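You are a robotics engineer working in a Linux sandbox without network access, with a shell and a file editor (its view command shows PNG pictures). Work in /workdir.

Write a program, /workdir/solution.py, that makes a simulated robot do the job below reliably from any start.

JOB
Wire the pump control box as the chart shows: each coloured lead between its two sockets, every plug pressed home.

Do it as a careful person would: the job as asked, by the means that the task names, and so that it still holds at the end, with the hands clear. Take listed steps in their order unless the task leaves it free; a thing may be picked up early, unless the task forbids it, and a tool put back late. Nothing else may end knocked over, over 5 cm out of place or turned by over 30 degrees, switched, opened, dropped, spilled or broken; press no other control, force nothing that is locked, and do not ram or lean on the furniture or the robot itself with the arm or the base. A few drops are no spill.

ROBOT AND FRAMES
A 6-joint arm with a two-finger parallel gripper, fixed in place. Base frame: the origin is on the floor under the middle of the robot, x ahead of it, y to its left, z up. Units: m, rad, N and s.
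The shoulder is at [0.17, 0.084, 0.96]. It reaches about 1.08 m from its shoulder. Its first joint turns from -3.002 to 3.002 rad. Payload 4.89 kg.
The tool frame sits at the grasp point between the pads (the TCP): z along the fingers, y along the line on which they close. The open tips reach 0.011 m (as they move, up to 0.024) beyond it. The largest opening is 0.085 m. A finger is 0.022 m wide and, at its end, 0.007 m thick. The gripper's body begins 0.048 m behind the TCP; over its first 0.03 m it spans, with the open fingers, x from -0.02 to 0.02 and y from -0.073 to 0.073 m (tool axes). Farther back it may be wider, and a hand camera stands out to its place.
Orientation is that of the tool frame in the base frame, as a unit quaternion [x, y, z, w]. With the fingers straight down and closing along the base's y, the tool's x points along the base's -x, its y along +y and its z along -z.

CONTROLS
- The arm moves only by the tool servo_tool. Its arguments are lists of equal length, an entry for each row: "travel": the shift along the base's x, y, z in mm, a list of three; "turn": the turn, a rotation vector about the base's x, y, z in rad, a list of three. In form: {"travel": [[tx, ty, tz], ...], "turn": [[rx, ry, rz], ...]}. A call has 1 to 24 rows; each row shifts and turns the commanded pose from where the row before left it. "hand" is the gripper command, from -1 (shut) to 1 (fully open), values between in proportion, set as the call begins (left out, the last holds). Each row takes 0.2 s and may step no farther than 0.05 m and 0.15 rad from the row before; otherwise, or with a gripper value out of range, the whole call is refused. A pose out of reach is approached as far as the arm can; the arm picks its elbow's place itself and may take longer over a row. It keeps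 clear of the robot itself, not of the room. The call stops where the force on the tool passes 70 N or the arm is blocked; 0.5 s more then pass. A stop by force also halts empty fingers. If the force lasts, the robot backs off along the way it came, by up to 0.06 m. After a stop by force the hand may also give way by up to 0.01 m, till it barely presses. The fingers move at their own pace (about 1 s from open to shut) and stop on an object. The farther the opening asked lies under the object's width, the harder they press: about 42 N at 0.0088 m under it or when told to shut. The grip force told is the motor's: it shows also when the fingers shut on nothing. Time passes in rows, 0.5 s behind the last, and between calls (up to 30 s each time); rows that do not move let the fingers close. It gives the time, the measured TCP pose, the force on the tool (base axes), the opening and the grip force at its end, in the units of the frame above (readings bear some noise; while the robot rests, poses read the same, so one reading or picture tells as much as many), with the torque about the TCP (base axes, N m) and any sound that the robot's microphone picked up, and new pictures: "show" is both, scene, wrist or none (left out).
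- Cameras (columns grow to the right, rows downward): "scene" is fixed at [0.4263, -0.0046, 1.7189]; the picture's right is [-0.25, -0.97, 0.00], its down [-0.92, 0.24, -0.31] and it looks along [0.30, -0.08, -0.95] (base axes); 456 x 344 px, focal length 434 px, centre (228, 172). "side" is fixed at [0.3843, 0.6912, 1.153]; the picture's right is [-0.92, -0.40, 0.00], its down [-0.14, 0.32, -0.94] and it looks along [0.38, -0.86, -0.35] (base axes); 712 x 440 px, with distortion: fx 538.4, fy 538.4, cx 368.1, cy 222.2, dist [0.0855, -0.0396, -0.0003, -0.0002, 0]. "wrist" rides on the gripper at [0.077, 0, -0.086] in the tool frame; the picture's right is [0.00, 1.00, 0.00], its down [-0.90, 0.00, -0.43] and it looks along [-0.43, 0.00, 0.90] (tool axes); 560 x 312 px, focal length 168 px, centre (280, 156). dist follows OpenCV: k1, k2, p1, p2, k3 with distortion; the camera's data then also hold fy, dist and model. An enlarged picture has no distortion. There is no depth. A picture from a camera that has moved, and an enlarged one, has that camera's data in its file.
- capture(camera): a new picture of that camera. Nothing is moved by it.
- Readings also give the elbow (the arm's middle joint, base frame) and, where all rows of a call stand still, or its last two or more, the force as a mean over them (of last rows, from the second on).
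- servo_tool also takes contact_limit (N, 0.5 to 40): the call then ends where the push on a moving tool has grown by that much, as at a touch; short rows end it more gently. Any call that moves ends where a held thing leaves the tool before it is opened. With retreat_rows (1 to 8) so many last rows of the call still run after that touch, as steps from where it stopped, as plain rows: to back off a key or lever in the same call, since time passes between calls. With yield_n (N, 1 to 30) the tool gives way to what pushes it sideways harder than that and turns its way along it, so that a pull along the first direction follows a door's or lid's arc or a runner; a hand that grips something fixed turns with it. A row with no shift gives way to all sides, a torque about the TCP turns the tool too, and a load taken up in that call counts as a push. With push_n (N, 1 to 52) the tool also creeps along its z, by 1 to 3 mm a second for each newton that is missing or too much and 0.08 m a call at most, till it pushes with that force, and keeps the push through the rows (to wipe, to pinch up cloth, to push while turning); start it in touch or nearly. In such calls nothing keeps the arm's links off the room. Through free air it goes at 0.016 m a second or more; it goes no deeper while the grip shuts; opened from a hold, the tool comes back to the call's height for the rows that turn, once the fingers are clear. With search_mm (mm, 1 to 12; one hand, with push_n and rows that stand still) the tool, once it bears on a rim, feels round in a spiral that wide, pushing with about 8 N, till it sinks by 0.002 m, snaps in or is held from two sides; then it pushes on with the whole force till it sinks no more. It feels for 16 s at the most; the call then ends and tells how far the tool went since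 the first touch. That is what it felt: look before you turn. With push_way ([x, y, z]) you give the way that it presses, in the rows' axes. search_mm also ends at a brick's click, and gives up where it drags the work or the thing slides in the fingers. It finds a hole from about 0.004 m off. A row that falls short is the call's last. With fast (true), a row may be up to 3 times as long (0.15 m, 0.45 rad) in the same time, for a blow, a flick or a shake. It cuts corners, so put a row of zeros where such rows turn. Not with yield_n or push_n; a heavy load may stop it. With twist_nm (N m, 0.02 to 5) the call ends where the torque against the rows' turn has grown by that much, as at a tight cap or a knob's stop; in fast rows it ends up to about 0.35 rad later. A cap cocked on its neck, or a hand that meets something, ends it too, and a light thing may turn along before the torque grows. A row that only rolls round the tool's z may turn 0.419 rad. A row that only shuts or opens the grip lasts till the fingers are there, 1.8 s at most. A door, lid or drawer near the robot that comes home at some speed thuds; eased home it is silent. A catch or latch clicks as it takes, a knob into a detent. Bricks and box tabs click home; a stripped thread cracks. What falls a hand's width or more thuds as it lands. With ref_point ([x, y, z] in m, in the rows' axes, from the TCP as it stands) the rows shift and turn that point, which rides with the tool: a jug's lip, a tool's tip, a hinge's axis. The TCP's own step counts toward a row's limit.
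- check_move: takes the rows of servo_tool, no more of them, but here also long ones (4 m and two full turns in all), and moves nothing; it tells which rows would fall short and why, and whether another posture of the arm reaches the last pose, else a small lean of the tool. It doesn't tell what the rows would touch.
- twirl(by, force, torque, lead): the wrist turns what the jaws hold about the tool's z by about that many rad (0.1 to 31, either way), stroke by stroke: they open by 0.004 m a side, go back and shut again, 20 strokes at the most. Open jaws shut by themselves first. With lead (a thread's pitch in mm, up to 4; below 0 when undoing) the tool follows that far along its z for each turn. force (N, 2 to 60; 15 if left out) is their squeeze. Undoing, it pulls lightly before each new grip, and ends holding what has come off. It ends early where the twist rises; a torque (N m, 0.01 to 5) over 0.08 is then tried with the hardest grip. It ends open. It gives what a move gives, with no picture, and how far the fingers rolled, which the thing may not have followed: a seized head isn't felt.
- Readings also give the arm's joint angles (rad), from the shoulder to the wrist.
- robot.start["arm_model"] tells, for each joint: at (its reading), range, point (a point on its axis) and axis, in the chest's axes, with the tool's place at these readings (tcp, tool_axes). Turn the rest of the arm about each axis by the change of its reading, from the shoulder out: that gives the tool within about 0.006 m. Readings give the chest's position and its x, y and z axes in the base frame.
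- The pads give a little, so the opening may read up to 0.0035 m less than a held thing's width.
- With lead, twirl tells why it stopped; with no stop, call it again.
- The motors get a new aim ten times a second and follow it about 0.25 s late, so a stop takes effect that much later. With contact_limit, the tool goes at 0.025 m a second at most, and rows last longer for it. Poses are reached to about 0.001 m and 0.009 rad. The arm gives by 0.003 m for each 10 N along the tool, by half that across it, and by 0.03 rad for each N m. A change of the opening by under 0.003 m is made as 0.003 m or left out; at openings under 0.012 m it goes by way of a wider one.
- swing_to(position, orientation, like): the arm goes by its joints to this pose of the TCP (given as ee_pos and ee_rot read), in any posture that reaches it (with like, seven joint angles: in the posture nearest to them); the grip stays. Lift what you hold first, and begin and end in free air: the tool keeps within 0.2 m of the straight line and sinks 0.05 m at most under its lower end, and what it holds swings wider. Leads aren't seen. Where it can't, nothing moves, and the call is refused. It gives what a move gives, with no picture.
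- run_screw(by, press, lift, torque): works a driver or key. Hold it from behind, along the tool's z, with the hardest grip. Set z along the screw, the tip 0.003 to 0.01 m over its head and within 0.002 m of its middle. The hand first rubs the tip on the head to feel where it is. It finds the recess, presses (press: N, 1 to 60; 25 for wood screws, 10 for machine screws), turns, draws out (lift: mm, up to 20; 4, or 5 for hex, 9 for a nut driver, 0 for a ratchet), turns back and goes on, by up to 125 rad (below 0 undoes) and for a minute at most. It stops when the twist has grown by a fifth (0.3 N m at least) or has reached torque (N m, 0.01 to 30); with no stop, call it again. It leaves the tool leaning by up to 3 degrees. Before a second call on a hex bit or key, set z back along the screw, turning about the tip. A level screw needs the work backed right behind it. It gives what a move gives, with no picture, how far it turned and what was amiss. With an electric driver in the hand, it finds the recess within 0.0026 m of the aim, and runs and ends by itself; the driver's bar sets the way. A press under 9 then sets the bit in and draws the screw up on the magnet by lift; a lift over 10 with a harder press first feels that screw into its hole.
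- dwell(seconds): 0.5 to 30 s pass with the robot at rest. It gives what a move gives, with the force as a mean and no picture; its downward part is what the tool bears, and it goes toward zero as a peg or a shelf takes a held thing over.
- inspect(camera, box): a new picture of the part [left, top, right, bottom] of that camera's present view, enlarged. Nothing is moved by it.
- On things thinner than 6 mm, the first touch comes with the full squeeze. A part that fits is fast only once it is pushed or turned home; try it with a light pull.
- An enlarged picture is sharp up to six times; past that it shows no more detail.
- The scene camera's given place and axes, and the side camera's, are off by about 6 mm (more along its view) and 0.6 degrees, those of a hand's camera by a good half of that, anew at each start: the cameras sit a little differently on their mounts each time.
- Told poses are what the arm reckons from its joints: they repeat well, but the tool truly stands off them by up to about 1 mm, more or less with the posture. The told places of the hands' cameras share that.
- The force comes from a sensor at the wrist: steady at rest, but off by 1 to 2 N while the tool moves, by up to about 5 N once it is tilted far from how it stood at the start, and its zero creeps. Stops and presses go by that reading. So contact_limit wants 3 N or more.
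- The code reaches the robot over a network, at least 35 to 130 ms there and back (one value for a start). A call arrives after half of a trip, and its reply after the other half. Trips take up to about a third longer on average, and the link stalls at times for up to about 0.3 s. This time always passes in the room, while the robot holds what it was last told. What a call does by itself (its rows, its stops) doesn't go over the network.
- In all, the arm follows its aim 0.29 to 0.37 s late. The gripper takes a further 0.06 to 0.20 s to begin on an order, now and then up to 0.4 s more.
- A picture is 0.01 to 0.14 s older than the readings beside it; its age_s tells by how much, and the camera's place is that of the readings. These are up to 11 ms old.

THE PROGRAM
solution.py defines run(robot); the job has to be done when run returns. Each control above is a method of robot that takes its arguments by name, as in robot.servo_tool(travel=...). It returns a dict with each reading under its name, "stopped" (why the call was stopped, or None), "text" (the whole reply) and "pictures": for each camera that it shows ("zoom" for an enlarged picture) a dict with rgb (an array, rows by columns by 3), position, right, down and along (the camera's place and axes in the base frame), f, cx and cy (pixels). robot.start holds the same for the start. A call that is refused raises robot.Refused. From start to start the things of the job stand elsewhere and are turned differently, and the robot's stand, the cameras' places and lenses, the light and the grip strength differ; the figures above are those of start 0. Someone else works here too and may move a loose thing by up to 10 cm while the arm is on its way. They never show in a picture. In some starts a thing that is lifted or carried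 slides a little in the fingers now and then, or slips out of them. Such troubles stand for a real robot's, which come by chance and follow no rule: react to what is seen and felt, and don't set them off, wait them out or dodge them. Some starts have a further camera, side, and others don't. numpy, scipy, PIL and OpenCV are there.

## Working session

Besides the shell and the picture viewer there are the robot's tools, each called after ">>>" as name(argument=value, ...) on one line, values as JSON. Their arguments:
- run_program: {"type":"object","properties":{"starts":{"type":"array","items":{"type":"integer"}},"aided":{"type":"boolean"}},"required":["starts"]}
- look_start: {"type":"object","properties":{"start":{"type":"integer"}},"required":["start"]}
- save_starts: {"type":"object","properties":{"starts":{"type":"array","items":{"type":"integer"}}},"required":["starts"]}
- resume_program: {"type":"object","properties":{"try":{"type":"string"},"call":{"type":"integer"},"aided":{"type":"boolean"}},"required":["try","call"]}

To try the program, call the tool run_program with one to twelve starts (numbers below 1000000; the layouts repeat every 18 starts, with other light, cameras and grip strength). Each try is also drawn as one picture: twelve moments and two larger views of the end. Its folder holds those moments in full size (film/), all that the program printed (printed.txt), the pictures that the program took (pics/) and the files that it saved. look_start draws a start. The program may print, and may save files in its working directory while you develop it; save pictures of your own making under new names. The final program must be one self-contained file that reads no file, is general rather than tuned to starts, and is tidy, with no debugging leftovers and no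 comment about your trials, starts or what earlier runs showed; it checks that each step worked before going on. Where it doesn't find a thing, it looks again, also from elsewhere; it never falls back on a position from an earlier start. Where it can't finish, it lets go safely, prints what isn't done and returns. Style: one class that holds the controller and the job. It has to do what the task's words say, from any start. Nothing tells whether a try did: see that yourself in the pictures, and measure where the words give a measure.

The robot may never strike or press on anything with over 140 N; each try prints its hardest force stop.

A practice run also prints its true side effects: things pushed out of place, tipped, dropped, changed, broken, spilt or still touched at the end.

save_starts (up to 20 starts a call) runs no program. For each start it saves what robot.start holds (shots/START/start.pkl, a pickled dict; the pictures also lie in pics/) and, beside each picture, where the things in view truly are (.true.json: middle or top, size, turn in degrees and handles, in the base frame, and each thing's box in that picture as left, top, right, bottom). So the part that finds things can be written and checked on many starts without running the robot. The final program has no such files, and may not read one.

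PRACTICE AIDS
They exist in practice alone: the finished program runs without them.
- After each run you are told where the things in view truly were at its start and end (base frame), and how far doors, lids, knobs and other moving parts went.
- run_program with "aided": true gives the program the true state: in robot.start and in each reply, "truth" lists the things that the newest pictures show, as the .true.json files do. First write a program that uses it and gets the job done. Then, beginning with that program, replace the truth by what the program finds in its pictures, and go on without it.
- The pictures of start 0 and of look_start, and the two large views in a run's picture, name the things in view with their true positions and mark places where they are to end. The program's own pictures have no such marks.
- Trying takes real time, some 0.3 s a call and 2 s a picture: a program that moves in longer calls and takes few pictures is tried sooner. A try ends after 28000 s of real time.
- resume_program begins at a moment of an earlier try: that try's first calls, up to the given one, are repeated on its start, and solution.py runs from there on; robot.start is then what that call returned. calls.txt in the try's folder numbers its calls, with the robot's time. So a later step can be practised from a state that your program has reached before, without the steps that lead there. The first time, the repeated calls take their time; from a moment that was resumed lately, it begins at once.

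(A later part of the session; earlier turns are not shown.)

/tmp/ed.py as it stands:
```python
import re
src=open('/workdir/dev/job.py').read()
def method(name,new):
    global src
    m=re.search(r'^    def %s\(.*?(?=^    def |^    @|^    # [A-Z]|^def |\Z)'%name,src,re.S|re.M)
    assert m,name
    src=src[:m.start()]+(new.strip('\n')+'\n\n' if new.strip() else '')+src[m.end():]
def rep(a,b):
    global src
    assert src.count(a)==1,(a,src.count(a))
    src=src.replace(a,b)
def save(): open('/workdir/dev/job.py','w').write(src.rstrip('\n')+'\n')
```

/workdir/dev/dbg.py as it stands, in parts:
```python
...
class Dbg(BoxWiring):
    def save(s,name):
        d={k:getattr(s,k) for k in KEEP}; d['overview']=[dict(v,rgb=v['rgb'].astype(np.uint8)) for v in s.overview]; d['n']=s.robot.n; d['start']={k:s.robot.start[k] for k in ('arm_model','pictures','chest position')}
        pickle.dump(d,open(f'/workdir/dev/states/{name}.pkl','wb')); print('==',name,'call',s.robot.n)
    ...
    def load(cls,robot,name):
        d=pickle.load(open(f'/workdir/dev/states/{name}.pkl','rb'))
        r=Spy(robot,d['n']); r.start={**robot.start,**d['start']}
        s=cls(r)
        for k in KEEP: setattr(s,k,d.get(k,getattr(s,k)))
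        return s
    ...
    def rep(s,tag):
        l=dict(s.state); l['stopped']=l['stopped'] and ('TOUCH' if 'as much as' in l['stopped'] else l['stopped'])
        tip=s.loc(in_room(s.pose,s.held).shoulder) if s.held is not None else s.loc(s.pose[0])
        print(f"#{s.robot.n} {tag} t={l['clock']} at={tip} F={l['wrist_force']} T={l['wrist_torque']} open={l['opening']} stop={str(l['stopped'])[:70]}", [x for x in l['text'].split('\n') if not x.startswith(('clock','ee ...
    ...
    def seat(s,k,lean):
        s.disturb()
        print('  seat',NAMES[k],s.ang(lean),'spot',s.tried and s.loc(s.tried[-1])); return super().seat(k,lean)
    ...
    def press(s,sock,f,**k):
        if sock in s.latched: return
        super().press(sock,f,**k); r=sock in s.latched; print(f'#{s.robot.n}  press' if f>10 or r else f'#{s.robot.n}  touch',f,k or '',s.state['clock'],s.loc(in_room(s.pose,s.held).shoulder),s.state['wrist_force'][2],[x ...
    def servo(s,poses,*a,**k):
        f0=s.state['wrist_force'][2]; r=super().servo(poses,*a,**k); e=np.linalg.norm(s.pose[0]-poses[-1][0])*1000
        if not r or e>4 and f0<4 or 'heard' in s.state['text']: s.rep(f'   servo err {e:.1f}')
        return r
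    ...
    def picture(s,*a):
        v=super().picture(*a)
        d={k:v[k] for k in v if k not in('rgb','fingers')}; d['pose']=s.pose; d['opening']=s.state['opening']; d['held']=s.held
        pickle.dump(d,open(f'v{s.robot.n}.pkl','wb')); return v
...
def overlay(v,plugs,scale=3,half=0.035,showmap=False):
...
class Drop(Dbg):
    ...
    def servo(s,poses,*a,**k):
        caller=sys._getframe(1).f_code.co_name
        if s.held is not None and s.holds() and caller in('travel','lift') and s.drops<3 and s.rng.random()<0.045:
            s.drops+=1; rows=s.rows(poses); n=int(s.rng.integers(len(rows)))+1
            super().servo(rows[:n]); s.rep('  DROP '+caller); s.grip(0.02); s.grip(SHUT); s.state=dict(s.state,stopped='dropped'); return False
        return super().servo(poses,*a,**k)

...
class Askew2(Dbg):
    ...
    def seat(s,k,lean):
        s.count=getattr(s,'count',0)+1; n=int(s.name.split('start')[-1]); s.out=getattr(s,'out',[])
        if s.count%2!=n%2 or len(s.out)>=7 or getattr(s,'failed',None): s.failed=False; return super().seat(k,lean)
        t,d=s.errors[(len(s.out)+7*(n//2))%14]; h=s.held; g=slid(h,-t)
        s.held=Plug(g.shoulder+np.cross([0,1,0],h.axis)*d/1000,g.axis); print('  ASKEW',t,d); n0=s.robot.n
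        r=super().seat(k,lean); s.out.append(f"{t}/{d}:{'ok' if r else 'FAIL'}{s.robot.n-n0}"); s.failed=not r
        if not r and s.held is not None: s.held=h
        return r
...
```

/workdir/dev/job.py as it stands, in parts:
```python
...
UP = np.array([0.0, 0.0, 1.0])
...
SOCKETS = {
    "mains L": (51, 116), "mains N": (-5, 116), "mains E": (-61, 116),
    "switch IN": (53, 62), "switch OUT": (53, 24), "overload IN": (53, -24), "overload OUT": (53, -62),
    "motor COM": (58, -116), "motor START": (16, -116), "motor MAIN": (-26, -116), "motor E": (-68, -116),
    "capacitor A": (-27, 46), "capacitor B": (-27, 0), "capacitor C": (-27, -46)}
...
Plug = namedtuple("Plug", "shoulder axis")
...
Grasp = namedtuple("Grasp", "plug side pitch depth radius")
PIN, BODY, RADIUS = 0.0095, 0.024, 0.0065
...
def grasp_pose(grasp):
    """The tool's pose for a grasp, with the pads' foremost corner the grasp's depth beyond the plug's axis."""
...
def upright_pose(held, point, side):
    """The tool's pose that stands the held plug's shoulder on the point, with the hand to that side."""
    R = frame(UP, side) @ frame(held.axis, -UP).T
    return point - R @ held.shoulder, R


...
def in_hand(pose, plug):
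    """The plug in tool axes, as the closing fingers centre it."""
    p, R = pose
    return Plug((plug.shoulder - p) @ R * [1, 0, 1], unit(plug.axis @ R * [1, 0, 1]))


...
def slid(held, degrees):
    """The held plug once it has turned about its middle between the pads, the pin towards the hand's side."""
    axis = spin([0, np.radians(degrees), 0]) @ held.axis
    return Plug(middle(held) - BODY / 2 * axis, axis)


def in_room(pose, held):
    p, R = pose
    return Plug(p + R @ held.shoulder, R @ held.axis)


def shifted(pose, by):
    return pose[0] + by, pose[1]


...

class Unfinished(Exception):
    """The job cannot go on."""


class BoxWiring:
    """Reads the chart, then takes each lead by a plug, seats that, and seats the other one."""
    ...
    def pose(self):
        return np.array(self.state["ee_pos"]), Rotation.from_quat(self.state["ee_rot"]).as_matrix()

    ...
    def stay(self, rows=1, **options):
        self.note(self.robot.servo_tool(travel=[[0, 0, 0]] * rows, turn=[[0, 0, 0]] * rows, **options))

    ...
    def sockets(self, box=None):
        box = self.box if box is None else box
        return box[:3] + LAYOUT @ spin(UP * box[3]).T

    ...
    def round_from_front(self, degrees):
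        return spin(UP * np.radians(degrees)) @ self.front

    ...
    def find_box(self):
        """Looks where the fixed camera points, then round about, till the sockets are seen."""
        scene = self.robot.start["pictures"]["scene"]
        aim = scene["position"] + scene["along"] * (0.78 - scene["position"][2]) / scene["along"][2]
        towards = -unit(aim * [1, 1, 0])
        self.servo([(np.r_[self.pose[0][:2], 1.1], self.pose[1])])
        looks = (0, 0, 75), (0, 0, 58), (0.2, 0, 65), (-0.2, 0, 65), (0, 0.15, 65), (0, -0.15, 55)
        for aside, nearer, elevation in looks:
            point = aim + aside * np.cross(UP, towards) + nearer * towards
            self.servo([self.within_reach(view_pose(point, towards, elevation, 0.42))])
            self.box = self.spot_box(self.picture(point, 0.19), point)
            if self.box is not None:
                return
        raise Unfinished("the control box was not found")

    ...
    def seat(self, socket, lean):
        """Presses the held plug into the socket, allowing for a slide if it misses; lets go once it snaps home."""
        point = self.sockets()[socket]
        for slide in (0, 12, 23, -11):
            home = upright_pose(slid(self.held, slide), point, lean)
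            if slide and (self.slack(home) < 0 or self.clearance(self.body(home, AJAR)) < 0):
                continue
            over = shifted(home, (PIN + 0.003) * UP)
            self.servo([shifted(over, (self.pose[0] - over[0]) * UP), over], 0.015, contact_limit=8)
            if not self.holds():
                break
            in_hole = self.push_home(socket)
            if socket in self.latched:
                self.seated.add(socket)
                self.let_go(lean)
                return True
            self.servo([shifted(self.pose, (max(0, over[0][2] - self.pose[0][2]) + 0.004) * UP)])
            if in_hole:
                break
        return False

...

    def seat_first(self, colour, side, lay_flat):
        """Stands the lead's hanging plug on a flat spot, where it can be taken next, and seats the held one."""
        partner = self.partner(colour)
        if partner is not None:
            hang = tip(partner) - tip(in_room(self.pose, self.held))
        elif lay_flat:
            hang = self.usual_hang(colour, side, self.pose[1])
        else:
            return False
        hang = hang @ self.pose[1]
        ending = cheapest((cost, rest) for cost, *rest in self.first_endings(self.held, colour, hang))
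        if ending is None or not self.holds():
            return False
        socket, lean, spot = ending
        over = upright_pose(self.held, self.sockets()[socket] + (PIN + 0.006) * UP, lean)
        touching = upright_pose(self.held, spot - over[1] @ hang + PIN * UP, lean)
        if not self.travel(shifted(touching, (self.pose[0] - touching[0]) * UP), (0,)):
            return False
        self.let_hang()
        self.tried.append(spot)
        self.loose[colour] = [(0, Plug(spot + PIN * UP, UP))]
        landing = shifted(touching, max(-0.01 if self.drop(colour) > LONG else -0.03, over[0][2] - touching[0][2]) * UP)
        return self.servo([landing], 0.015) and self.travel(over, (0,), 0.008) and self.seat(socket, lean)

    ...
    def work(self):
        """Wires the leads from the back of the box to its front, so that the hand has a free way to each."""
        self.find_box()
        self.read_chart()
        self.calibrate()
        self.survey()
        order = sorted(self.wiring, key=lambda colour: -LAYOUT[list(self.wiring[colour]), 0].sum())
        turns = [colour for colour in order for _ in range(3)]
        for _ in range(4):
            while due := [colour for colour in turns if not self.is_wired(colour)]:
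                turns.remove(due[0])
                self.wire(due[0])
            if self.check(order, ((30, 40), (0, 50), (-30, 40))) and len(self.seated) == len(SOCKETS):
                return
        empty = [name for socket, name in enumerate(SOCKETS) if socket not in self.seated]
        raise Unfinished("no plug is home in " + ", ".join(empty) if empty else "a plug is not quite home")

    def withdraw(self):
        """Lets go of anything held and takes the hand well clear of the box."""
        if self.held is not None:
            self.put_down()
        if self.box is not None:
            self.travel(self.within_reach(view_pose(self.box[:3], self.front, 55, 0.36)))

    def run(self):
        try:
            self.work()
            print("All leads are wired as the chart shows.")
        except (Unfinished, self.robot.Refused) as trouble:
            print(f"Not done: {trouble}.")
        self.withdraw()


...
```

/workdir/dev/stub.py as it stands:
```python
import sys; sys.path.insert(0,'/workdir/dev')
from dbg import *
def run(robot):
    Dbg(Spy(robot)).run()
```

>>> resume_program(try="049_start139", call=274)

```text
start 139: the program ran to its end; ended at 523 s after 14 calls; force stops 0; side effects: none; picture: runs/056_start139/film.png
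truly, at the start (base frame, m): brown lead middle [0.916, 0.28, 0.743]; brown plug middle [0.949, 0.225, 0.746], turned 12.0 degrees; brown plug middle [0.908, 0.216, 0.746], turned 12.0 degrees; red lead middle [0.776, 0.289, 0.743]; red plug middle [0.824, 0.248, 0.746], turned 30.0 degrees; red plug middle [0.789, 0.226, 0.746], turned 30.0 degrees; blue lead middle [0.723, 0.295, 0.745]; blue plug middle [0.726, 0.226, 0.747], turned -19.0 degrees; blue plug middle [0.687, 0.243, 0.746], turned -12.0 degrees; green lead middle [0.724, 0.25, 0.742]; green plug middle [0.743, 0.158, 0.746], turned 1.0 degrees; green plug middle [0.702, 0.156, 0.746], turned -2.0 degrees; black lead middle [0.924, -0.25, 0.743]; black plug middle [0.912, -0.187, 0.746], turned 30.0 degrees; black plug middle [0.876, -0.208, 0.746], turned 30.0 degrees; orange lead middle [0.754, -0.338, 0.743]
truly, at the end (base frame, m): brown lead middle [0.827, 0.068, 0.854]; brown plug middle [0.823, 0.042, 0.794], turned -165.0 degrees; brown plug middle [0.821, 0.096, 0.794], turned -173.0 degrees; red lead middle [0.827, -0.021, 0.854]; red plug middle [0.823, 0.004, 0.794], turned -161.0 degrees; blue lead middle [0.744, 0.062, 0.855]; blue plug middle [0.765, 0.096, 0.794], turned 22.0 degrees; blue plug middle [0.738, 0.009, 0.801], turned -19.0 degrees; green lead middle [0.724, 0.25, 0.742]; green plug middle [0.743, 0.158, 0.746], turned 0.0 degrees; green plug middle [0.702, 0.156, 0.746], turned -2.0 degrees; black lead middle [0.827, -0.109, 0.854]; black plug middle [0.827, -0.137, 0.794], turned 37.0 degrees; orange lead middle [0.771, -0.094, 0.856]; orange plug middle [0.742, -0.066, 0.794], turned 59.0 degrees; orange plug middle [0.786, -0.136, 0.794], turned 97.0 degrees
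  seat mains N -90 spot []
#243  touch 8  506.2 [ -4.6 116.2  10.6] 7.8 []
#244  press 22  508.6 [ -4.6 116.2  10.7] 22.9 []
#249  touch 8  515.2 [ -4.5 112.8   8.7] 7.9 []
#250  press 22  517.5 [ -4.5 113.    2. ] 22.8 ['heard: snap']
True
```

>>> resume_program(try="048_start129", call=253)

```text
start 129: the program ran to its end; ended at 474 s after 14 calls; force stops 0; side effects: none; picture: runs/057_start129/film.png
truly, at the start (base frame, m): brown lead middle [0.802, 0.291, 0.743]; brown plug middle [0.815, 0.229, 0.746], turned -8.0 degrees; brown plug middle [0.773, 0.234, 0.746], turned -8.0 degrees; red lead middle [0.769, 0.226, 0.743]; red plug middle [0.763, 0.163, 0.746], turned -25.0 degrees; red plug middle [0.725, 0.181, 0.746], turned -25.0 degrees; blue lead middle [0.631, 0.26, 0.743]; blue plug middle [0.653, 0.198, 0.746], turned 1.0 degrees; blue plug middle [0.611, 0.197, 0.746], turned 1.0 degrees; green lead middle [0.497, 0.25, 0.742]; green plug middle [0.517, 0.157, 0.746], turned -1.0 degrees; green plug middle [0.475, 0.157, 0.746], turned -1.0 degrees; black lead middle [0.859, -0.291, 0.743]; black plug middle [0.848, -0.228, 0.746], turned 29.0 degrees; black plug middle [0.811, -0.248, 0.746], turned 29.0 degrees; orange lead middle [0.719, -0.298, 0.743]
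truly, at the end (base frame, m): brown lead middle [0.726, 0.068, 0.854]; brown plug middle [0.723, 0.042, 0.794], turned -157.0 degrees; brown plug middle [0.721, 0.096, 0.794], turned -157.0 degrees; red lead middle [0.729, -0.02, 0.853]; red plug middle [0.723, -0.044, 0.794], turned -157.0 degrees; red plug middle [0.723, 0.004, 0.794], turned -153.0 degrees; blue lead middle [0.658, 0.073, 0.859]; blue plug middle [0.644, 0.037, 0.802], turned 176.0 degrees; blue plug middle [0.665, 0.096, 0.794], turned 161.0 degrees; green lead middle [0.497, 0.25, 0.742]; green plug middle [0.517, 0.157, 0.746], turned -1.0 degrees; green plug middle [0.475, 0.157, 0.746], turned -1.0 degrees; black lead middle [0.729, -0.109, 0.853]; black plug middle [0.723, -0.082, 0.794], turned 22.0 degrees; black plug middle [0.728, -0.136, 0.794], turned -13.0 degrees; orange lead middle [0.672, -0.094, 0.856]
  seat mains N -45 spot []
#238  touch 8  456.4 [ -5.  115.8   9.4] 8.6 []
#239  press 22  458.8 [ -4.2 115.4   9.2] 21.0 []
#244  touch 8  465.2 [ -3.4 114.3   6.1] 6.4 []
#245  press 22  467.6 [ -3.1 114.3   0.4] 21.9 ['heard: snap']
True
```

>>> resume_program(try="048_start122", call=321)

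```text
start 122: the program ran to its end; ended at 619 s after 20 calls; force stops 0; side effects: cb purple lead b is still touched; picture: runs/058_start122/film.png
truly, at the start (base frame, m): brown lead middle [1.004, 0.281, 0.743]; brown plug middle [1.019, 0.219, 0.746], turned -6.0 degrees; brown plug middle [0.977, 0.223, 0.746], turned -6.0 degrees; red lead middle [0.808, 0.318, 0.743]; red plug middle [0.817, 0.255, 0.746], turned -12.0 degrees; red plug middle [0.775, 0.264, 0.746], turned -12.0 degrees; blue lead middle [0.602, 0.195, 0.743]; blue plug middle [0.605, 0.13, 0.746], turned -16.0 degrees; blue plug middle [0.564, 0.141, 0.746], turned -16.0 degrees; green lead middle [0.729, 0.299, 0.742]; green plug middle [0.728, 0.204, 0.746], turned -14.0 degrees; green plug middle [0.687, 0.213, 0.746], turned -14.0 degrees; black lead middle [0.893, -0.216, 0.743]; black plug middle [0.878, -0.154, 0.746], turned 33.0 degrees; black plug middle [0.843, -0.177, 0.746], turned 33.0 degrees; orange lead middle [0.746, -0.215, 0.743]
truly, at the end (base frame, m): brown lead middle [0.828, 0.118, 0.854]; brown plug middle [0.823, 0.092, 0.794], turned -165.0 degrees; brown plug middle [0.821, 0.146, 0.794], turned -172.0 degrees; red lead middle [0.829, 0.029, 0.854]; red plug middle [0.823, 0.006, 0.794], turned -162.0 degrees; red plug middle [0.824, 0.054, 0.794], turned -172.0 degrees; blue lead middle [0.76, 0.109, 0.855]; blue plug middle [0.743, 0.076, 0.794], turned -180.0 degrees; blue plug middle [0.765, 0.146, 0.794], turned 172.0 degrees; green lead middle [0.729, 0.299, 0.742]; green plug middle [0.728, 0.204, 0.746], turned -14.0 degrees; green plug middle [0.687, 0.213, 0.746], turned -14.0 degrees; black lead middle [0.83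, -0.059, 0.854]; black plug middle [0.823, -0.032, 0.794], turned 27.0 degrees; black plug middle [0.828, -0.086, 0.794], turned 37.0 degrees; orange lead middle [0.774, -0.044, 0.856]
  seat motor MAIN 90 spot []
#306  touch 8  592.9 [ -25.7 -116.6   10.2] 8.2 []
#307  press 22  595.2 [ -25.3 -116.1   10. ] 21.2 []
#312  touch 8  602.0 [ -25.5 -114.2   10.9] 6.1 []
#313  press 22  604.3 [ -25.  -114.3   11. ] 21.7 []
#318  touch 8  611.1 [ -26.6 -118.8    8.5] 8.3 []
#319  press 22  613.5 [ -25.6 -116.7    6.3] 21.1 []
#320  press 30  616.0 [ -24.9 -114.8    0.6] 27.4 []
False
```

```bash
cd /workdir; cat > solution.py <<'EOF'
import sys; sys.path.insert(0,'/workdir/dev')
from dbg import *
def run(robot):
    s=Dbg.load(robot,'048_start122_purple'); s.stay(); lean=s.round_from_front(90); k=9
    g=Grasp(Plug(np.zeros(3),np.array([1.,0,0])),UP,35,0.0057,RADIUS); s.held=in_hand(grasp_pose(g),g.plug)
    ims=[]
    for slide,sh in ((0,0),(12,0),(12,-0.003),(12,0.003)):
        over=upright_pose(slid(s.held,slide),s.sockets()[k]+sh*lean+(PIN+0.003)*UP,lean)
        s.servo([shifted(over,(s.pose[0]-over[0])*UP),over],0.015,contact_limit=8)
        s.press(k,8)
        v=s.picture(s.sockets()[k]+0.01*UP,0.02); pl=in_room(s.pose,slid(s.held,slide))
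        ims.append(overlay(v,[pl],scale=2,half=0.025)[::-1,::-1])
        s.servo([shifted(s.pose,0.007*UP)])
    cv2.imwrite('/workdir/dev/m1.png',np.hstack(ims))
EOF
```

```text
(no output)
```

>>> resume_program(try="048_start122", call=321)

```text
start 122: the program ran to its end; ended at 608 s after 17 calls; force stops 0; side effects: cb purple lead b is still touched; picture: runs/059_start122/film.png
truly, at the start (base frame, m): brown lead middle [1.004, 0.281, 0.743]; brown plug middle [1.019, 0.219, 0.746], turned -6.0 degrees; brown plug middle [0.977, 0.223, 0.746], turned -6.0 degrees; red lead middle [0.808, 0.318, 0.743]; red plug middle [0.817, 0.255, 0.746], turned -12.0 degrees; red plug middle [0.775, 0.264, 0.746], turned -12.0 degrees; blue lead middle [0.602, 0.195, 0.743]; blue plug middle [0.605, 0.13, 0.746], turned -16.0 degrees; blue plug middle [0.564, 0.141, 0.746], turned -16.0 degrees; green lead middle [0.729, 0.299, 0.742]; green plug middle [0.728, 0.204, 0.746], turned -14.0 degrees; green plug middle [0.687, 0.213, 0.746], turned -14.0 degrees; black lead middle [0.893, -0.216, 0.743]; black plug middle [0.878, -0.154, 0.746], turned 33.0 degrees; black plug middle [0.843, -0.177, 0.746], turned 33.0 degrees; orange lead middle [0.746, -0.215, 0.743]
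truly, at the end (base frame, m): brown lead middle [0.828, 0.118, 0.854]; brown plug middle [0.823, 0.092, 0.794], turned -165.0 degrees; brown plug middle [0.821, 0.146, 0.794], turned -172.0 degrees; red lead middle [0.829, 0.029, 0.854]; red plug middle [0.823, 0.006, 0.794], turned -162.0 degrees; red plug middle [0.824, 0.054, 0.794], turned -172.0 degrees; blue lead middle [0.76, 0.109, 0.855]; blue plug middle [0.743, 0.076, 0.794], turned -180.0 degrees; blue plug middle [0.765, 0.146, 0.794], turned 172.0 degrees; green lead middle [0.729, 0.299, 0.742]; green plug middle [0.728, 0.204, 0.746], turned -14.0 degrees; green plug middle [0.687, 0.213, 0.746], turned -14.0 degrees; black lead middle [0.83, -0.059, 0.854]; black plug middle [0.823, -0.032, 0.794], turned 27.0 degrees; black plug middle [0.828, -0.086, 0.794], turned 37.0 degrees; orange lead middle [0.774, -0.044, 0.856]
#306  touch 8  592.9 [ -25.7 -116.6   10.2] 8.0 []
#310  touch 8  597.7 [ -26.3 -113.3    8.3] 6.2 []
#314  touch 8  602.3 [ -26.3 -111.7    8.3] 5.9 []
#318  touch 8  606.9 [ -26.8 -115.9   11.1] 8.7 []
```

View /workdir/dev/m1.png

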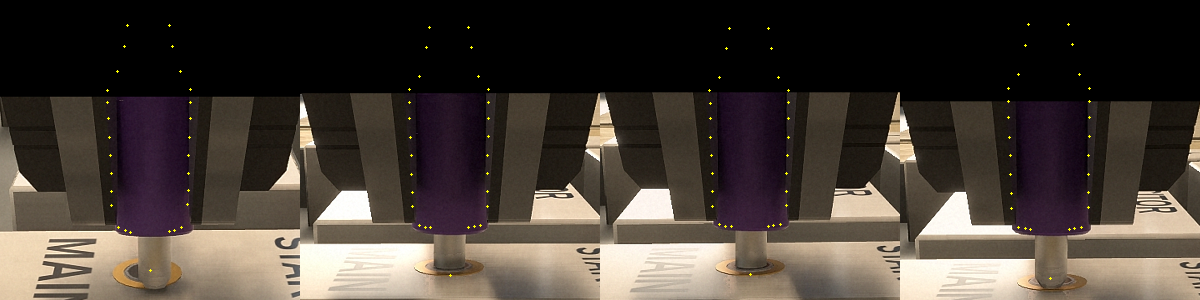

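```bash
cd /workdir; cat > /tmp/e4.py <<'EOF'
exec(open('/tmp/ed.py').read())
rep('''        point = self.sockets()[socket]
        for slide in (0, 12, 23, -11):
            home = upright_pose(slid(self.held, slide), point, lean)
''','''        for slide, shift in ((0, 0), (12, 0), (16, 0.002), (-11, 0)):
            home = upright_pose(slid(self.held, slide), self.sockets()[socket] - shift * lean, lean)
''')
save()
EOF
python3 /tmp/e4.py
cat > solution.py <<'EOF'
import sys; sys.path.insert(0,'/workdir/dev')
from dbg import *
def run(robot):
    n=os.path.basename(os.getcwd()).split('start')[-1]
    state,k,lean={'139':('049_start139_blue',1,-90),'129':('048_start129_blue',1,-45),'122':('048_start122_purple',9,90),'4':('045_start4_purple',9,90)}[n]
    s=Dbg.load(robot,state); s.stay()
    g=Grasp(Plug(np.zeros(3),np.array([1.,0,0])),UP,35,0.0057,RADIUS); s.held=in_hand(grasp_pose(g),g.plug)
    print(s.seat(k,s.round_from_front(lean)))
EOF
```

```text
(no output)
```

>>> resume_program(try="048_start122", call=321)

```text
start 122: the program ran to its end; ended at 610 s after 14 calls; force stops 0; side effects: none; picture: runs/060_start122/film.png
truly, at the start (base frame, m): brown lead middle [1.004, 0.281, 0.743]; brown plug middle [1.019, 0.219, 0.746], turned -6.0 degrees; brown plug middle [0.977, 0.223, 0.746], turned -6.0 degrees; red lead middle [0.808, 0.318, 0.743]; red plug middle [0.817, 0.255, 0.746], turned -12.0 degrees; red plug middle [0.775, 0.264, 0.746], turned -12.0 degrees; blue lead middle [0.602, 0.195, 0.743]; blue plug middle [0.605, 0.13, 0.746], turned -16.0 degrees; blue plug middle [0.564, 0.141, 0.746], turned -16.0 degrees; green lead middle [0.729, 0.299, 0.742]; green plug middle [0.728, 0.204, 0.746], turned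 -14.0 degrees; green plug middle [0.687, 0.213, 0.746], turned -14.0 degrees; black lead middle [0.893, -0.216, 0.743]; black plug middle [0.878, -0.154, 0.746], turned 33.0 degrees; black plug middle [0.843, -0.177, 0.746], turned 33.0 degrees; orange lead middle [0.746, -0.215, 0.743]
truly, at the end (base frame, m): brown lead middle [0.828, 0.118, 0.854]; brown plug middle [0.823, 0.092, 0.794], turned -165.0 degrees; brown plug middle [0.821, 0.146, 0.794], turned -172.0 degrees; red lead middle [0.829, 0.029, 0.854]; red plug middle [0.823, 0.006, 0.794], turned -162.0 degrees; red plug middle [0.824, 0.054, 0.794], turned -172.0 degrees; blue lead middle [0.76, 0.109, 0.855]; blue plug middle [0.743, 0.076, 0.794], turned -180.0 degrees; blue plug middle [0.765, 0.146, 0.794], turned 172.0 degrees; green lead middle [0.729, 0.299, 0.742]; green plug middle [0.728, 0.204, 0.746], turned -14.0 degrees; green plug middle [0.687, 0.213, 0.746], turned -14.0 degrees; black lead middle [0.83, -0.059, 0.854]; black plug middle [0.823, -0.032, 0.794], turned 27.0 degrees; black plug middle [0.828, -0.086, 0.794], turned 37.0 degrees; orange lead middle [0.774, -0.044, 0.856]
  seat motor MAIN 90 spot []
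#306  touch 8  592.9 [ -25.7 -116.6   10.2] 8.2 []
#307  press 22  595.2 [ -25.3 -116.1   10. ] 21.2 []
#312  touch 8  602.0 [ -26.  -113.5   10. ] 6.1 []
#313  press 22  604.4 [ -26.4 -114.4    1.3] 22.2 ['heard: snap']
True
```

```bash
cd /workdir; cp dev/job.py dev/job_v10.py; awk 'length>120' dev/job.py; python3 -m pyflakes dev/job.py 2>&1 | head; python3 - <<'EOF'
import ast,re
src=open('/workdir/dev/job.py').read(); t=ast.parse(src)
names=[n.name for n in ast.walk(t) if isinstance(n,(ast.FunctionDef,ast.ClassDef))]+[x.id for n in t.body if isinstance(n,ast.Assign) for g in n.targets for x in ast.walk(g) if isinstance(x,ast.Name)]
print([n for n in names if len(re.findall(r'\b'+n+r'\b',src))<2])
EOF
sed 's/Dbg(/Drop(/' dev/stub.py > solution.py
```

```text
python3.13: No module named pyflakes
['__init__']
```

>>> run_program(starts=[8,9,10,11,12,14,15,16])

```text
start 8: the program ran to its end; ended at 678 s after 432 calls; force stops 0; side effects: none; picture: runs/061_start8/film.png
truly, at the start (base frame, m): brown lead middle [0.757, 0.37, 0.743]; brown plug middle [0.793, 0.318, 0.746], turned 15.0 degrees; brown plug middle [0.752, 0.307, 0.746], turned 15.0 degrees; red lead middle [0.702, 0.372, 0.743]; red plug middle [0.704, 0.308, 0.746], turned -18.0 degrees; red plug middle [0.664, 0.321, 0.746], turned -18.0 degrees; blue lead middle [0.506, 0.248, 0.745]; blue plug middle [0.52, 0.185, 0.746], turned -3.0 degrees; blue plug middle [0.478, 0.187, 0.746], turned -3.0 degrees; green lead middle [0.521, 0.343, 0.742]; green plug middle [0.52, 0.247, 0.746], turned -13.0 degrees; green plug middle [0.479, 0.257, 0.746], turned -13.0 degrees; black lead middle [0.765, -0.152, 0.743]; black plug middle [0.755, -0.089, 0.746], turned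 29.0 degrees; black plug middle [0.718, -0.109, 0.746], turned 29.0 degrees; orange lead middle [0.643, -0.206, 0.743]
truly, at the end (base frame, m): brown lead middle [0.727, 0.169, 0.854]; brown plug middle [0.723, 0.142, 0.794], turned -157.0 degrees; brown plug middle [0.721, 0.196, 0.794], turned -158.0 degrees; red lead middle [0.728, 0.08, 0.854]; red plug middle [0.723, 0.056, 0.794], turned -157.0 degrees; red plug middle [0.723, 0.104, 0.794], turned -158.0 degrees; blue lead middle [0.656, 0.158, 0.855]; blue plug middle [0.643, 0.126, 0.794], turned -170.0 degrees; blue plug middle [0.665, 0.196, 0.794], turned -172.0 degrees; green lead middle [0.623, 0.077, 0.846]; green plug middle [0.609, 0.196, 0.794], turned 113.0 degrees; green plug middle [0.602, -0.036, 0.794], turned 160.0 degrees; black lead middle [0.73, -0.009, 0.854]; black plug middle [0.723, 0.018, 0.794], turned 27.0 degrees; black plug middle [0.728, -0.036, 0.794], turned 37.0 degrees; orange lead middle [0.674, 0.007, 0.855]
looks 15 surveys 1 presses 14 laid 1 take-fails 0 no-partner 0 freed 0 again 0 pops 0 servo 0 travel 0
#431 CHECK True  All leads are wired as the chart shows.

start 9: the program ran to its end; ended at 771 s after 483 calls; force stops 0; side effects: none; picture: runs/061_start9/film.png
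truly, at the start (base frame, m): brown lead middle [0.809, 0.247, 0.743]; brown plug middle [0.791, 0.186, 0.746], turned -35.0 degrees; brown plug middle [0.757, 0.21, 0.746], turned -35.0 degrees; red lead middle [0.699, 0.335, 0.743]; red plug middle [0.709, 0.272, 0.746], turned -10.0 degrees; red plug middle [0.668, 0.28, 0.746], turned -10.0 degrees; blue lead middle [0.596, 0.32, 0.743]; blue plug middle [0.622, 0.259, 0.746], turned 4.0 degrees; blue plug middle [0.58, 0.256, 0.746], turned 4.0 degrees; green lead middle [0.523, 0.278, 0.742]; green plug middle [0.518, 0.183, 0.746], turned -15.0 degrees; green plug middle [0.477, 0.194, 0.746], turned -15.0 degrees; black lead middle [0.855, -0.197, 0.743]; black plug middle [0.866, -0.134, 0.746], turned 9.0 degrees; black plug middle [0.825, -0.14, 0.746], turned 9.0 degrees; orange lead middle [0.681, -0.232, 0.743]
truly, at the end (base frame, m): brown lead middle [0.727, 0.119, 0.854]; brown plug middle [0.723, 0.092, 0.794], turned -160.0 degrees; brown plug middle [0.721, 0.146, 0.794], turned -173.0 degrees; red lead middle [0.72, 0.03, 0.854]; red plug middle [0.723, 0.054, 0.794], turned 22.0 degrees; red plug middle [0.723, 0.006, 0.794], turned 23.0 degrees; blue lead middle [0.658, 0.111, 0.855]; blue plug middle [0.643, 0.076, 0.794], turned -157.0 degrees; blue plug middle [0.665, 0.146, 0.794], turned -119.0 degrees; green lead middle [0.621, 0.028, 0.848]; green plug middle [0.609, 0.146, 0.794], turned 113.0 degrees; green plug middle [0.602, -0.086, 0.794], turned 147.0 degrees; black lead middle [0.73, -0.059, 0.854]; black plug middle [0.723, -0.032, 0.794], turned 25.0 degrees; black plug middle [0.728, -0.086, 0.794], turned 37.0 degrees; orange lead middle [0.673, -0.044, 0.856]
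looks 18 surveys 2 presses 14 laid 3 take-fails 0 no-partner 0 freed 0 again 0 pops 0 servo 1 travel 1
#482 CHECK True  All leads are wired as the chart shows.

start 10: the program ran to its end; ended at 728 s after 441 calls; force stops 0; side effects: none; picture: runs/061_start10/film.png
truly, at the start (base frame, m): brown lead middle [0.811, 0.315, 0.743]; brown plug middle [0.791, 0.255, 0.746], turned -38.0 degrees; brown plug middle [0.758, 0.281, 0.746], turned -38.0 degrees; red lead middle [0.667, 0.397, 0.743]; red plug middle [0.708, 0.349, 0.746], turned 21.0 degrees; red plug middle [0.669, 0.333, 0.746], turned 21.0 degrees; blue lead middle [0.616, 0.41, 0.743]; blue plug middle [0.624, 0.345, 0.746], turned -11.0 degrees; blue plug middle [0.583, 0.353, 0.746], turned -11.0 degrees; green lead middle [0.43, 0.271, 0.742]; green plug middle [0.505, 0.212, 0.746], turned 39.0 degrees; green plug middle [0.473, 0.186, 0.746], turned 39.0 degrees; black lead middle [0.803, -0.201, 0.743]; black plug middle [0.81, -0.138, 0.746], turned 13.0 degrees; black plug middle [0.769, -0.147, 0.746], turned 13.0 degrees; orange lead middle [0.655, -0.196, 0.743]
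truly, at the end (base frame, m): brown lead middle [0.728, 0.168, 0.854]; brown plug middle [0.724, 0.142, 0.794], turned -158.0 degrees; brown plug middle [0.721, 0.196, 0.794], turned -161.0 degrees; red lead middle [0.728, 0.08, 0.853]; red plug middle [0.723, 0.056, 0.794], turned -158.0 degrees; red plug middle [0.723, 0.104, 0.794], turned -127.0 degrees; blue lead middle [0.659, 0.159, 0.855]; blue plug middle [0.643, 0.126, 0.794], turned -177.0 degrees; blue plug middle [0.665, 0.196, 0.794], turned 174.0 degrees; green lead middle [0.625, 0.077, 0.834]; green plug middle [0.602, -0.037, 0.794], turned -82.0 degrees; green plug middle [0.609, 0.196, 0.794], turned 113.0 degrees; black lead middle [0.73, -0.008, 0.854]; black plug middle [0.723, 0.018, 0.794], turned 42.0 degrees; black plug middle [0.728, -0.036, 0.794], turned 52.0 degrees; orange lead middle [0.673, 0.006, 0.856]
looks 16 surveys 1 presses 14 laid 2 take-fails 0 no-partner 0 freed 0 again 0 pops 0 servo 2 travel 0
#440 CHECK True  All leads are wired as the chart shows.

start 11: the program ran to its end; ended at 1004 s after 624 calls; force stops 0; side effects: none; picture: runs/061_start11/film.png
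truly, at the start (base frame, m): brown lead middle [0.801, 0.403, 0.743]; brown plug middle [0.801, 0.34, 0.746], turned -19.0 degrees; brown plug middle [0.762, 0.353, 0.746], turned -19.0 degrees; red lead middle [0.7, 0.335, 0.743]; red plug middle [0.715, 0.274, 0.746], turned -6.0 degrees; red plug middle [0.673, 0.278, 0.746], turned -6.0 degrees; blue lead middle [0.6, 0.359, 0.743]; blue plug middle [0.62, 0.296, 0.746], turned -1.0 degrees; blue plug middle [0.578, 0.297, 0.746], turned -1.0 degrees; green lead middle [0.508, 0.286, 0.742]; green plug middle [0.51, 0.19, 0.746], turned -11.0 degrees; green plug middle [0.469, 0.199, 0.746], turned -11.0 degrees; black lead middle [0.802, -0.132, 0.743]; black plug middle [0.788, -0.07, 0.746], turned 32.0 degrees; black plug middle [0.752, -0.093, 0.746], turned 33.0 degrees; orange lead middle [0.639, -0.188, 0.743]
truly, at the end (base frame, m): brown lead middle [0.727, 0.169, 0.854]; brown plug middle [0.723, 0.142, 0.794], turned -170.0 degrees; brown plug middle [0.721, 0.196, 0.794], turned -175.0 degrees; red lead middle [0.727, 0.08, 0.854]; red plug middle [0.723, 0.056, 0.794], turned -158.0 degrees; red plug middle [0.723, 0.104, 0.794], turned -162.0 degrees; blue lead middle [0.659, 0.159, 0.855]; blue plug middle [0.643, 0.126, 0.794], turned 179.0 degrees; blue plug middle [0.665, 0.196, 0.794], turned 158.0 degrees; green lead middle [0.615, 0.078, 0.833]; green plug middle [0.602, -0.036, 0.794], turned 4.0 degrees; green plug middle [0.609, 0.196, 0.794], turned 113.0 degrees; black lead middle [0.729, -0.009, 0.854]; black plug middle [0.723, 0.018, 0.794], turned 22.0 degrees; black plug middle [0.728, -0.036, 0.794], turned 22.0 degrees; orange lead middle [0.675, 0.007, 0.855]
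looks 27 surveys 2 presses 16 laid 3 take-fails 0 no-partner 2 freed 2 again 0 pops 2 servo 4 travel 2
#286 CHECK True  #528 CHECK True  #623 CHECK True  All leads are wired as the chart shows.

start 12: the program ran to its end; ended at 790 s after 480 calls; force stops 0; side effects: none; picture: runs/061_start12/film.png
truly, at the start (base frame, m): brown lead middle [0.812, 0.338, 0.743]; brown plug middle [0.814, 0.274, 0.746], turned -18.0 degrees; brown plug middle [0.774, 0.287, 0.746], turned -18.0 degrees; red lead middle [0.702, 0.346, 0.743]; red plug middle [0.713, 0.284, 0.746], turned -9.0 degrees; red plug middle [0.672, 0.29, 0.746], turned -9.0 degrees; blue lead middle [0.537, 0.205, 0.743]; blue plug middle [0.526, 0.14, 0.746], turned -28.0 degrees; blue plug middle [0.49, 0.159, 0.746], turned -27.0 degrees; green lead middle [0.473, 0.392, 0.742]; green plug middle [0.545, 0.33, 0.746], turned 36.0 degrees; green plug middle [0.511, 0.305, 0.746], turned 36.0 degrees; black lead middle [0.776, -0.278, 0.743]; black plug middle [0.772, -0.214, 0.746], turned 23.0 degrees; black plug middle [0.733, -0.23, 0.746], turned 23.0 degrees; orange lead middle [0.684, -0.229, 0.743]
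truly, at the end (base frame, m): brown lead middle [0.727, 0.118, 0.854]; brown plug middle [0.723, 0.092, 0.794], turned -157.0 degrees; brown plug middle [0.721, 0.146, 0.794], turned -157.0 degrees; red lead middle [0.73, 0.029, 0.854]; red plug middle [0.724, 0.006, 0.794], turned -157.0 degrees; red plug middle [0.724, 0.054, 0.794], turned -157.0 degrees; blue lead middle [0.66, 0.108, 0.855]; blue plug middle [0.643, 0.076, 0.794], turned -178.0 degrees; blue plug middle [0.665, 0.145, 0.794], turned 173.0 degrees; green lead middle [0.624, 0.027, 0.847]; green plug middle [0.609, 0.146, 0.794], turned 112.0 degrees; green plug middle [0.602, -0.086, 0.794], turned 146.0 degrees; black lead middle [0.73, -0.059, 0.854]; black plug middle [0.723, -0.032, 0.794], turned 23.0 degrees; black plug middle [0.728, -0.086, 0.794], turned 22.0 degrees; orange lead middle [0.677, -0.042, 0.854]
looks 18 surveys 2 presses 14 laid 2 take-fails 0 no-partner 0 freed 0 again 0 pops 0 servo 1 travel 1
#479 CHECK True  All leads are wired as the chart shows.

start 14: the program ran to its end; ended at 865 s after 520 calls; force stops 0; side effects: none; picture: runs/061_start14/film.png
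truly, at the start (base frame, m): brown lead middle [1.003, 0.281, 0.743]; brown plug middle [1.018, 0.219, 0.746], turned -6.0 degrees; brown plug middle [0.977, 0.223, 0.746], turned -6.0 degrees; red lead middle [0.808, 0.319, 0.743]; red plug middle [0.816, 0.256, 0.746], turned -12.0 degrees; red plug middle [0.775, 0.264, 0.746], turned -12.0 degrees; blue lead middle [0.602, 0.196, 0.743]; blue plug middle [0.605, 0.13, 0.746], turned -16.0 degrees; blue plug middle [0.564, 0.141, 0.746], turned -16.0 degrees; green lead middle [0.729, 0.299, 0.742]; green plug middle [0.727, 0.204, 0.746], turned -14.0 degrees; green plug middle [0.687, 0.214, 0.746], turned -14.0 degrees; black lead middle [0.893, -0.216, 0.743]; black plug middle [0.878, -0.154, 0.746], turned 33.0 degrees; black plug middle [0.843, -0.177, 0.746], turned 33.0 degrees; orange lead middle [0.746, -0.214, 0.743]
truly, at the end (base frame, m): brown lead middle [0.83, 0.117, 0.854]; brown plug middle [0.824, 0.092, 0.794], turned -158.0 degrees; brown plug middle [0.822, 0.146, 0.794], turned -172.0 degrees; red lead middle [0.828, 0.03, 0.854]; red plug middle [0.823, 0.006, 0.794], turned -142.0 degrees; red plug middle [0.823, 0.054, 0.794], turned -157.0 degrees; blue lead middle [0.762, 0.109, 0.855]; blue plug middle [0.743, 0.076, 0.794], turned -157.0 degrees; blue plug middle [0.766, 0.146, 0.794], turned -173.0 degrees; green lead middle [0.718, 0.026, 0.851]; green plug middle [0.709, 0.146, 0.794], turned 112.0 degrees; green plug middle [0.702, -0.086, 0.794], turned 129.0 degrees; black lead middle [0.83, -0.06, 0.853]; black plug middle [0.823, -0.032, 0.794], turned 22.0 degrees; black plug middle [0.828, -0.086, 0.794], turned -6.0 degrees; orange lead middle [0.776, -0.043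, 0.854]
looks 19 surveys 1 presses 14 laid 5 take-fails 0 no-partner 0 freed 0 again 0 pops 0 servo 3 travel 2
#519 CHECK True  All leads are wired as the chart shows.

start 15: the program ran to its end; ended at 979 s after 604 calls; force stops 0; side effects: none; picture: runs/061_start15/film.png
truly, at the start (base frame, m): brown lead middle [0.834, 0.211, 0.743]; brown plug middle [0.835, 0.147, 0.746], turned -18.0 degrees; brown plug middle [0.795, 0.16, 0.746], turned -18.0 degrees; red lead middle [0.674, 0.207, 0.743]; red plug middle [0.712, 0.156, 0.746], turned 17.0 degrees; red plug middle [0.671, 0.144, 0.746], turned 17.0 degrees; blue lead middle [0.493, 0.101, 0.743]; blue plug middle [0.526, 0.044, 0.746], turned 12.0 degrees; blue plug middle [0.485, 0.035, 0.746], turned 12.0 degrees; green lead middle [0.446, 0.235, 0.742]; green plug middle [0.506, 0.158, 0.746], turned 26.0 degrees; green plug middle [0.465, 0.144, 0.746], turned 28.0 degrees; black lead middle [0.763, -0.352, 0.743]; black plug middle [0.77, -0.289, 0.746], turned 13.0 degrees; black plug middle [0.729, -0.298, 0.746], turned 12.0 degrees; orange lead middle [0.644, -0.357, 0.743]
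truly, at the end (base frame, m): brown lead middle [0.726, 0.018, 0.854]; brown plug middle [0.723, -0.008, 0.794], turned -169.0 degrees; brown plug middle [0.721, 0.046, 0.794], turned -172.0 degrees; red lead middle [0.727, -0.071, 0.854]; red plug middle [0.723, -0.094, 0.794], turned -157.0 degrees; red plug middle [0.723, -0.046, 0.794], turned -156.0 degrees; blue lead middle [0.66, 0.008, 0.855]; blue plug middle [0.643, -0.024, 0.794], turned -168.0 degrees; blue plug middle [0.665, 0.046, 0.794], turned 173.0 degrees; green lead middle [0.624, -0.073, 0.833]; green plug middle [0.602, -0.186, 0.794], turned -69.0 degrees; green plug middle [0.609, 0.046, 0.794], turned 113.0 degrees; black lead middle [0.724, -0.162, 0.854]; black plug middle [0.728, -0.186, 0.794], turned -152.0 degrees; black plug middle [0.723, -0.133, 0.794], turned -87.0 degrees; orange lead middle [0.674, -0.144, 0.855]
looks 29 surveys 2 presses 19 laid 5 take-fails 0 no-partner 1 freed 0 again 0 pops 0 servo 3 travel 1
#603 CHECK True  All leads are wired as the chart shows.

start 16: the program ran to its end; ended at 891 s after 544 calls; force stops 0; side effects: none; picture: runs/061_start16/film.png
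truly, at the start (base frame, m): brown lead middle [0.798, 0.287, 0.743]; brown plug middle [0.833, 0.233, 0.746], turned 14.0 degrees; brown plug middle [0.793, 0.223, 0.746], turned 14.0 degrees; red lead middle [0.692, 0.351, 0.743]; red plug middle [0.723, 0.295, 0.746], turned 10.0 degrees; red plug middle [0.682, 0.288, 0.746], turned 10.0 degrees; blue lead middle [0.503, 0.2, 0.743]; blue plug middle [0.519, 0.136, 0.746], turned -4.0 degrees; blue plug middle [0.477, 0.14, 0.746], turned -4.0 degrees; green lead middle [0.591, 0.311, 0.742]; green plug middle [0.602, 0.217, 0.746], turned -6.0 degrees; green plug middle [0.56, 0.221, 0.746], turned -6.0 degrees; black lead middle [0.76, -0.234, 0.743]; black plug middle [0.795, -0.18, 0.746], turned -14.0 degrees; black plug middle [0.754, -0.17, 0.746], turned -14.0 degrees; orange lead middle [0.639, -0.261, 0.743]
truly, at the end (base frame, m): brown lead middle [0.728, 0.12, 0.854]; brown plug middle [0.724, 0.092, 0.794], turned -158.0 degrees; brown plug middle [0.721, 0.146, 0.794], turned -127.0 degrees; red lead middle [0.729, 0.03, 0.854]; red plug middle [0.723, 0.006, 0.794], turned -157.0 degrees; red plug middle [0.724, 0.054, 0.794], turned -158.0 degrees; blue lead middle [0.66, 0.11, 0.855]; blue plug middle [0.644, 0.076, 0.794], turned -160.0 degrees; blue plug middle [0.665, 0.146, 0.794], turned -172.0 degrees; green lead middle [0.62, 0.021, 0.82]; green plug middle [0.609, 0.146, 0.794], turned 175.0 degrees; green plug middle [0.602, -0.086, 0.794], turned 51.0 degrees; black lead middle [0.73, -0.058, 0.854]; black plug middle [0.723, -0.032, 0.794], turned 26.0 degrees; black plug middle [0.728, -0.086, 0.794], turned 37.0 degrees; orange lead middle [0.674, -0.044, 0.855]
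looks 18 surveys 1 presses 20 laid 2 take-fails 0 no-partner 1 freed 0 again 1 pops 0 servo 2 travel 3
#543 CHECK True  All leads are wired as the chart shows.
```

```bash
cd /workdir; cat > /tmp/e5.py <<'EOF'
exec(open('/tmp/ed.py').read())
rep('''class Unfinished(Exception):
    """The job cannot go on."""


''','')
rep('''        empty = [name for socket, name in enumerate(SOCKETS) if socket not in self.seated]
        raise Unfinished("no plug is home in " + ", ".join(empty) if empty else "a plug is not quite home")
''','''        raise RuntimeError("not every plug was seen to be home")
''')
rep('''        except (Unfinished, self.robot.Refused) as trouble:
            print(f"Not done: {trouble}.")
        self.withdraw()
''','''        except (RuntimeError, self.robot.Refused) as trouble:
            empty = [name for socket, name in enumerate(SOCKETS) if socket not in self.seated]
            print(f"Not done: {trouble}. Sockets without their plug: {', '.join(empty) or 'none'}.")
        finally:
            self.withdraw()
''')
src=src.replace('raise Unfinished(','raise RuntimeError(')
rep('''    def seat_first(self, colour, side, lay_flat):''','''    def seat_first(self, colour, side, from_bench):''')
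rep('''        elif lay_flat:''','''        elif from_bench:''')
save()
EOF
python3 /tmp/e5.py; grep -n "Unfinished\|RuntimeError" dev/job.py; awk 'length>120' dev/job.py; cp dev/job.py dev/job_v11.py; cp dev/job.py solution.py; python3 -c "import solution"; tail -32 solution.py
```

```text
776:        raise RuntimeError("the control box was not found")
786:        raise RuntimeError("the sockets could not be measured")
843:        raise RuntimeError("the chart could not be read")
1419:        raise RuntimeError("not every plug was seen to be home")
1432:        except (RuntimeError, self.robot.Refused) as trouble:
        self.calibrate()
        self.survey()
        order = sorted(self.wiring, key=lambda colour: -LAYOUT[list(self.wiring[colour]), 0].sum())
        turns = [colour for colour in order for _ in range(3)]
        for _ in range(4):
            while due := [colour for colour in turns if not self.is_wired(colour)]:
                turns.remove(due[0])
                self.wire(due[0])
            if self.check(order, ((30, 40), (0, 50), (-30, 40))) and len(self.seated) == len(SOCKETS):
                return
        raise RuntimeError("not every plug was seen to be home")

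    def withdraw(self):
        """Lets go of anything held and takes the hand well clear of the box."""
        if self.held is not None:
            self.put_down()
        if self.box is not None:
            self.travel(self.within_reach(view_pose(self.box[:3], self.front, 55, 0.36)))

    def run(self):
        try:
            self.work()
            print("All leads are wired as the chart shows.")
        except (RuntimeError, self.robot.Refused) as trouble:
            empty = [name for socket, name in enumerate(SOCKETS) if socket not in self.seated]
            print(f"Not done: {trouble}. Sockets without their plug: {', '.join(empty) or 'none'}.")
        finally:
            self.withdraw()


def run(robot):
    BoxWiring(robot).run()
```

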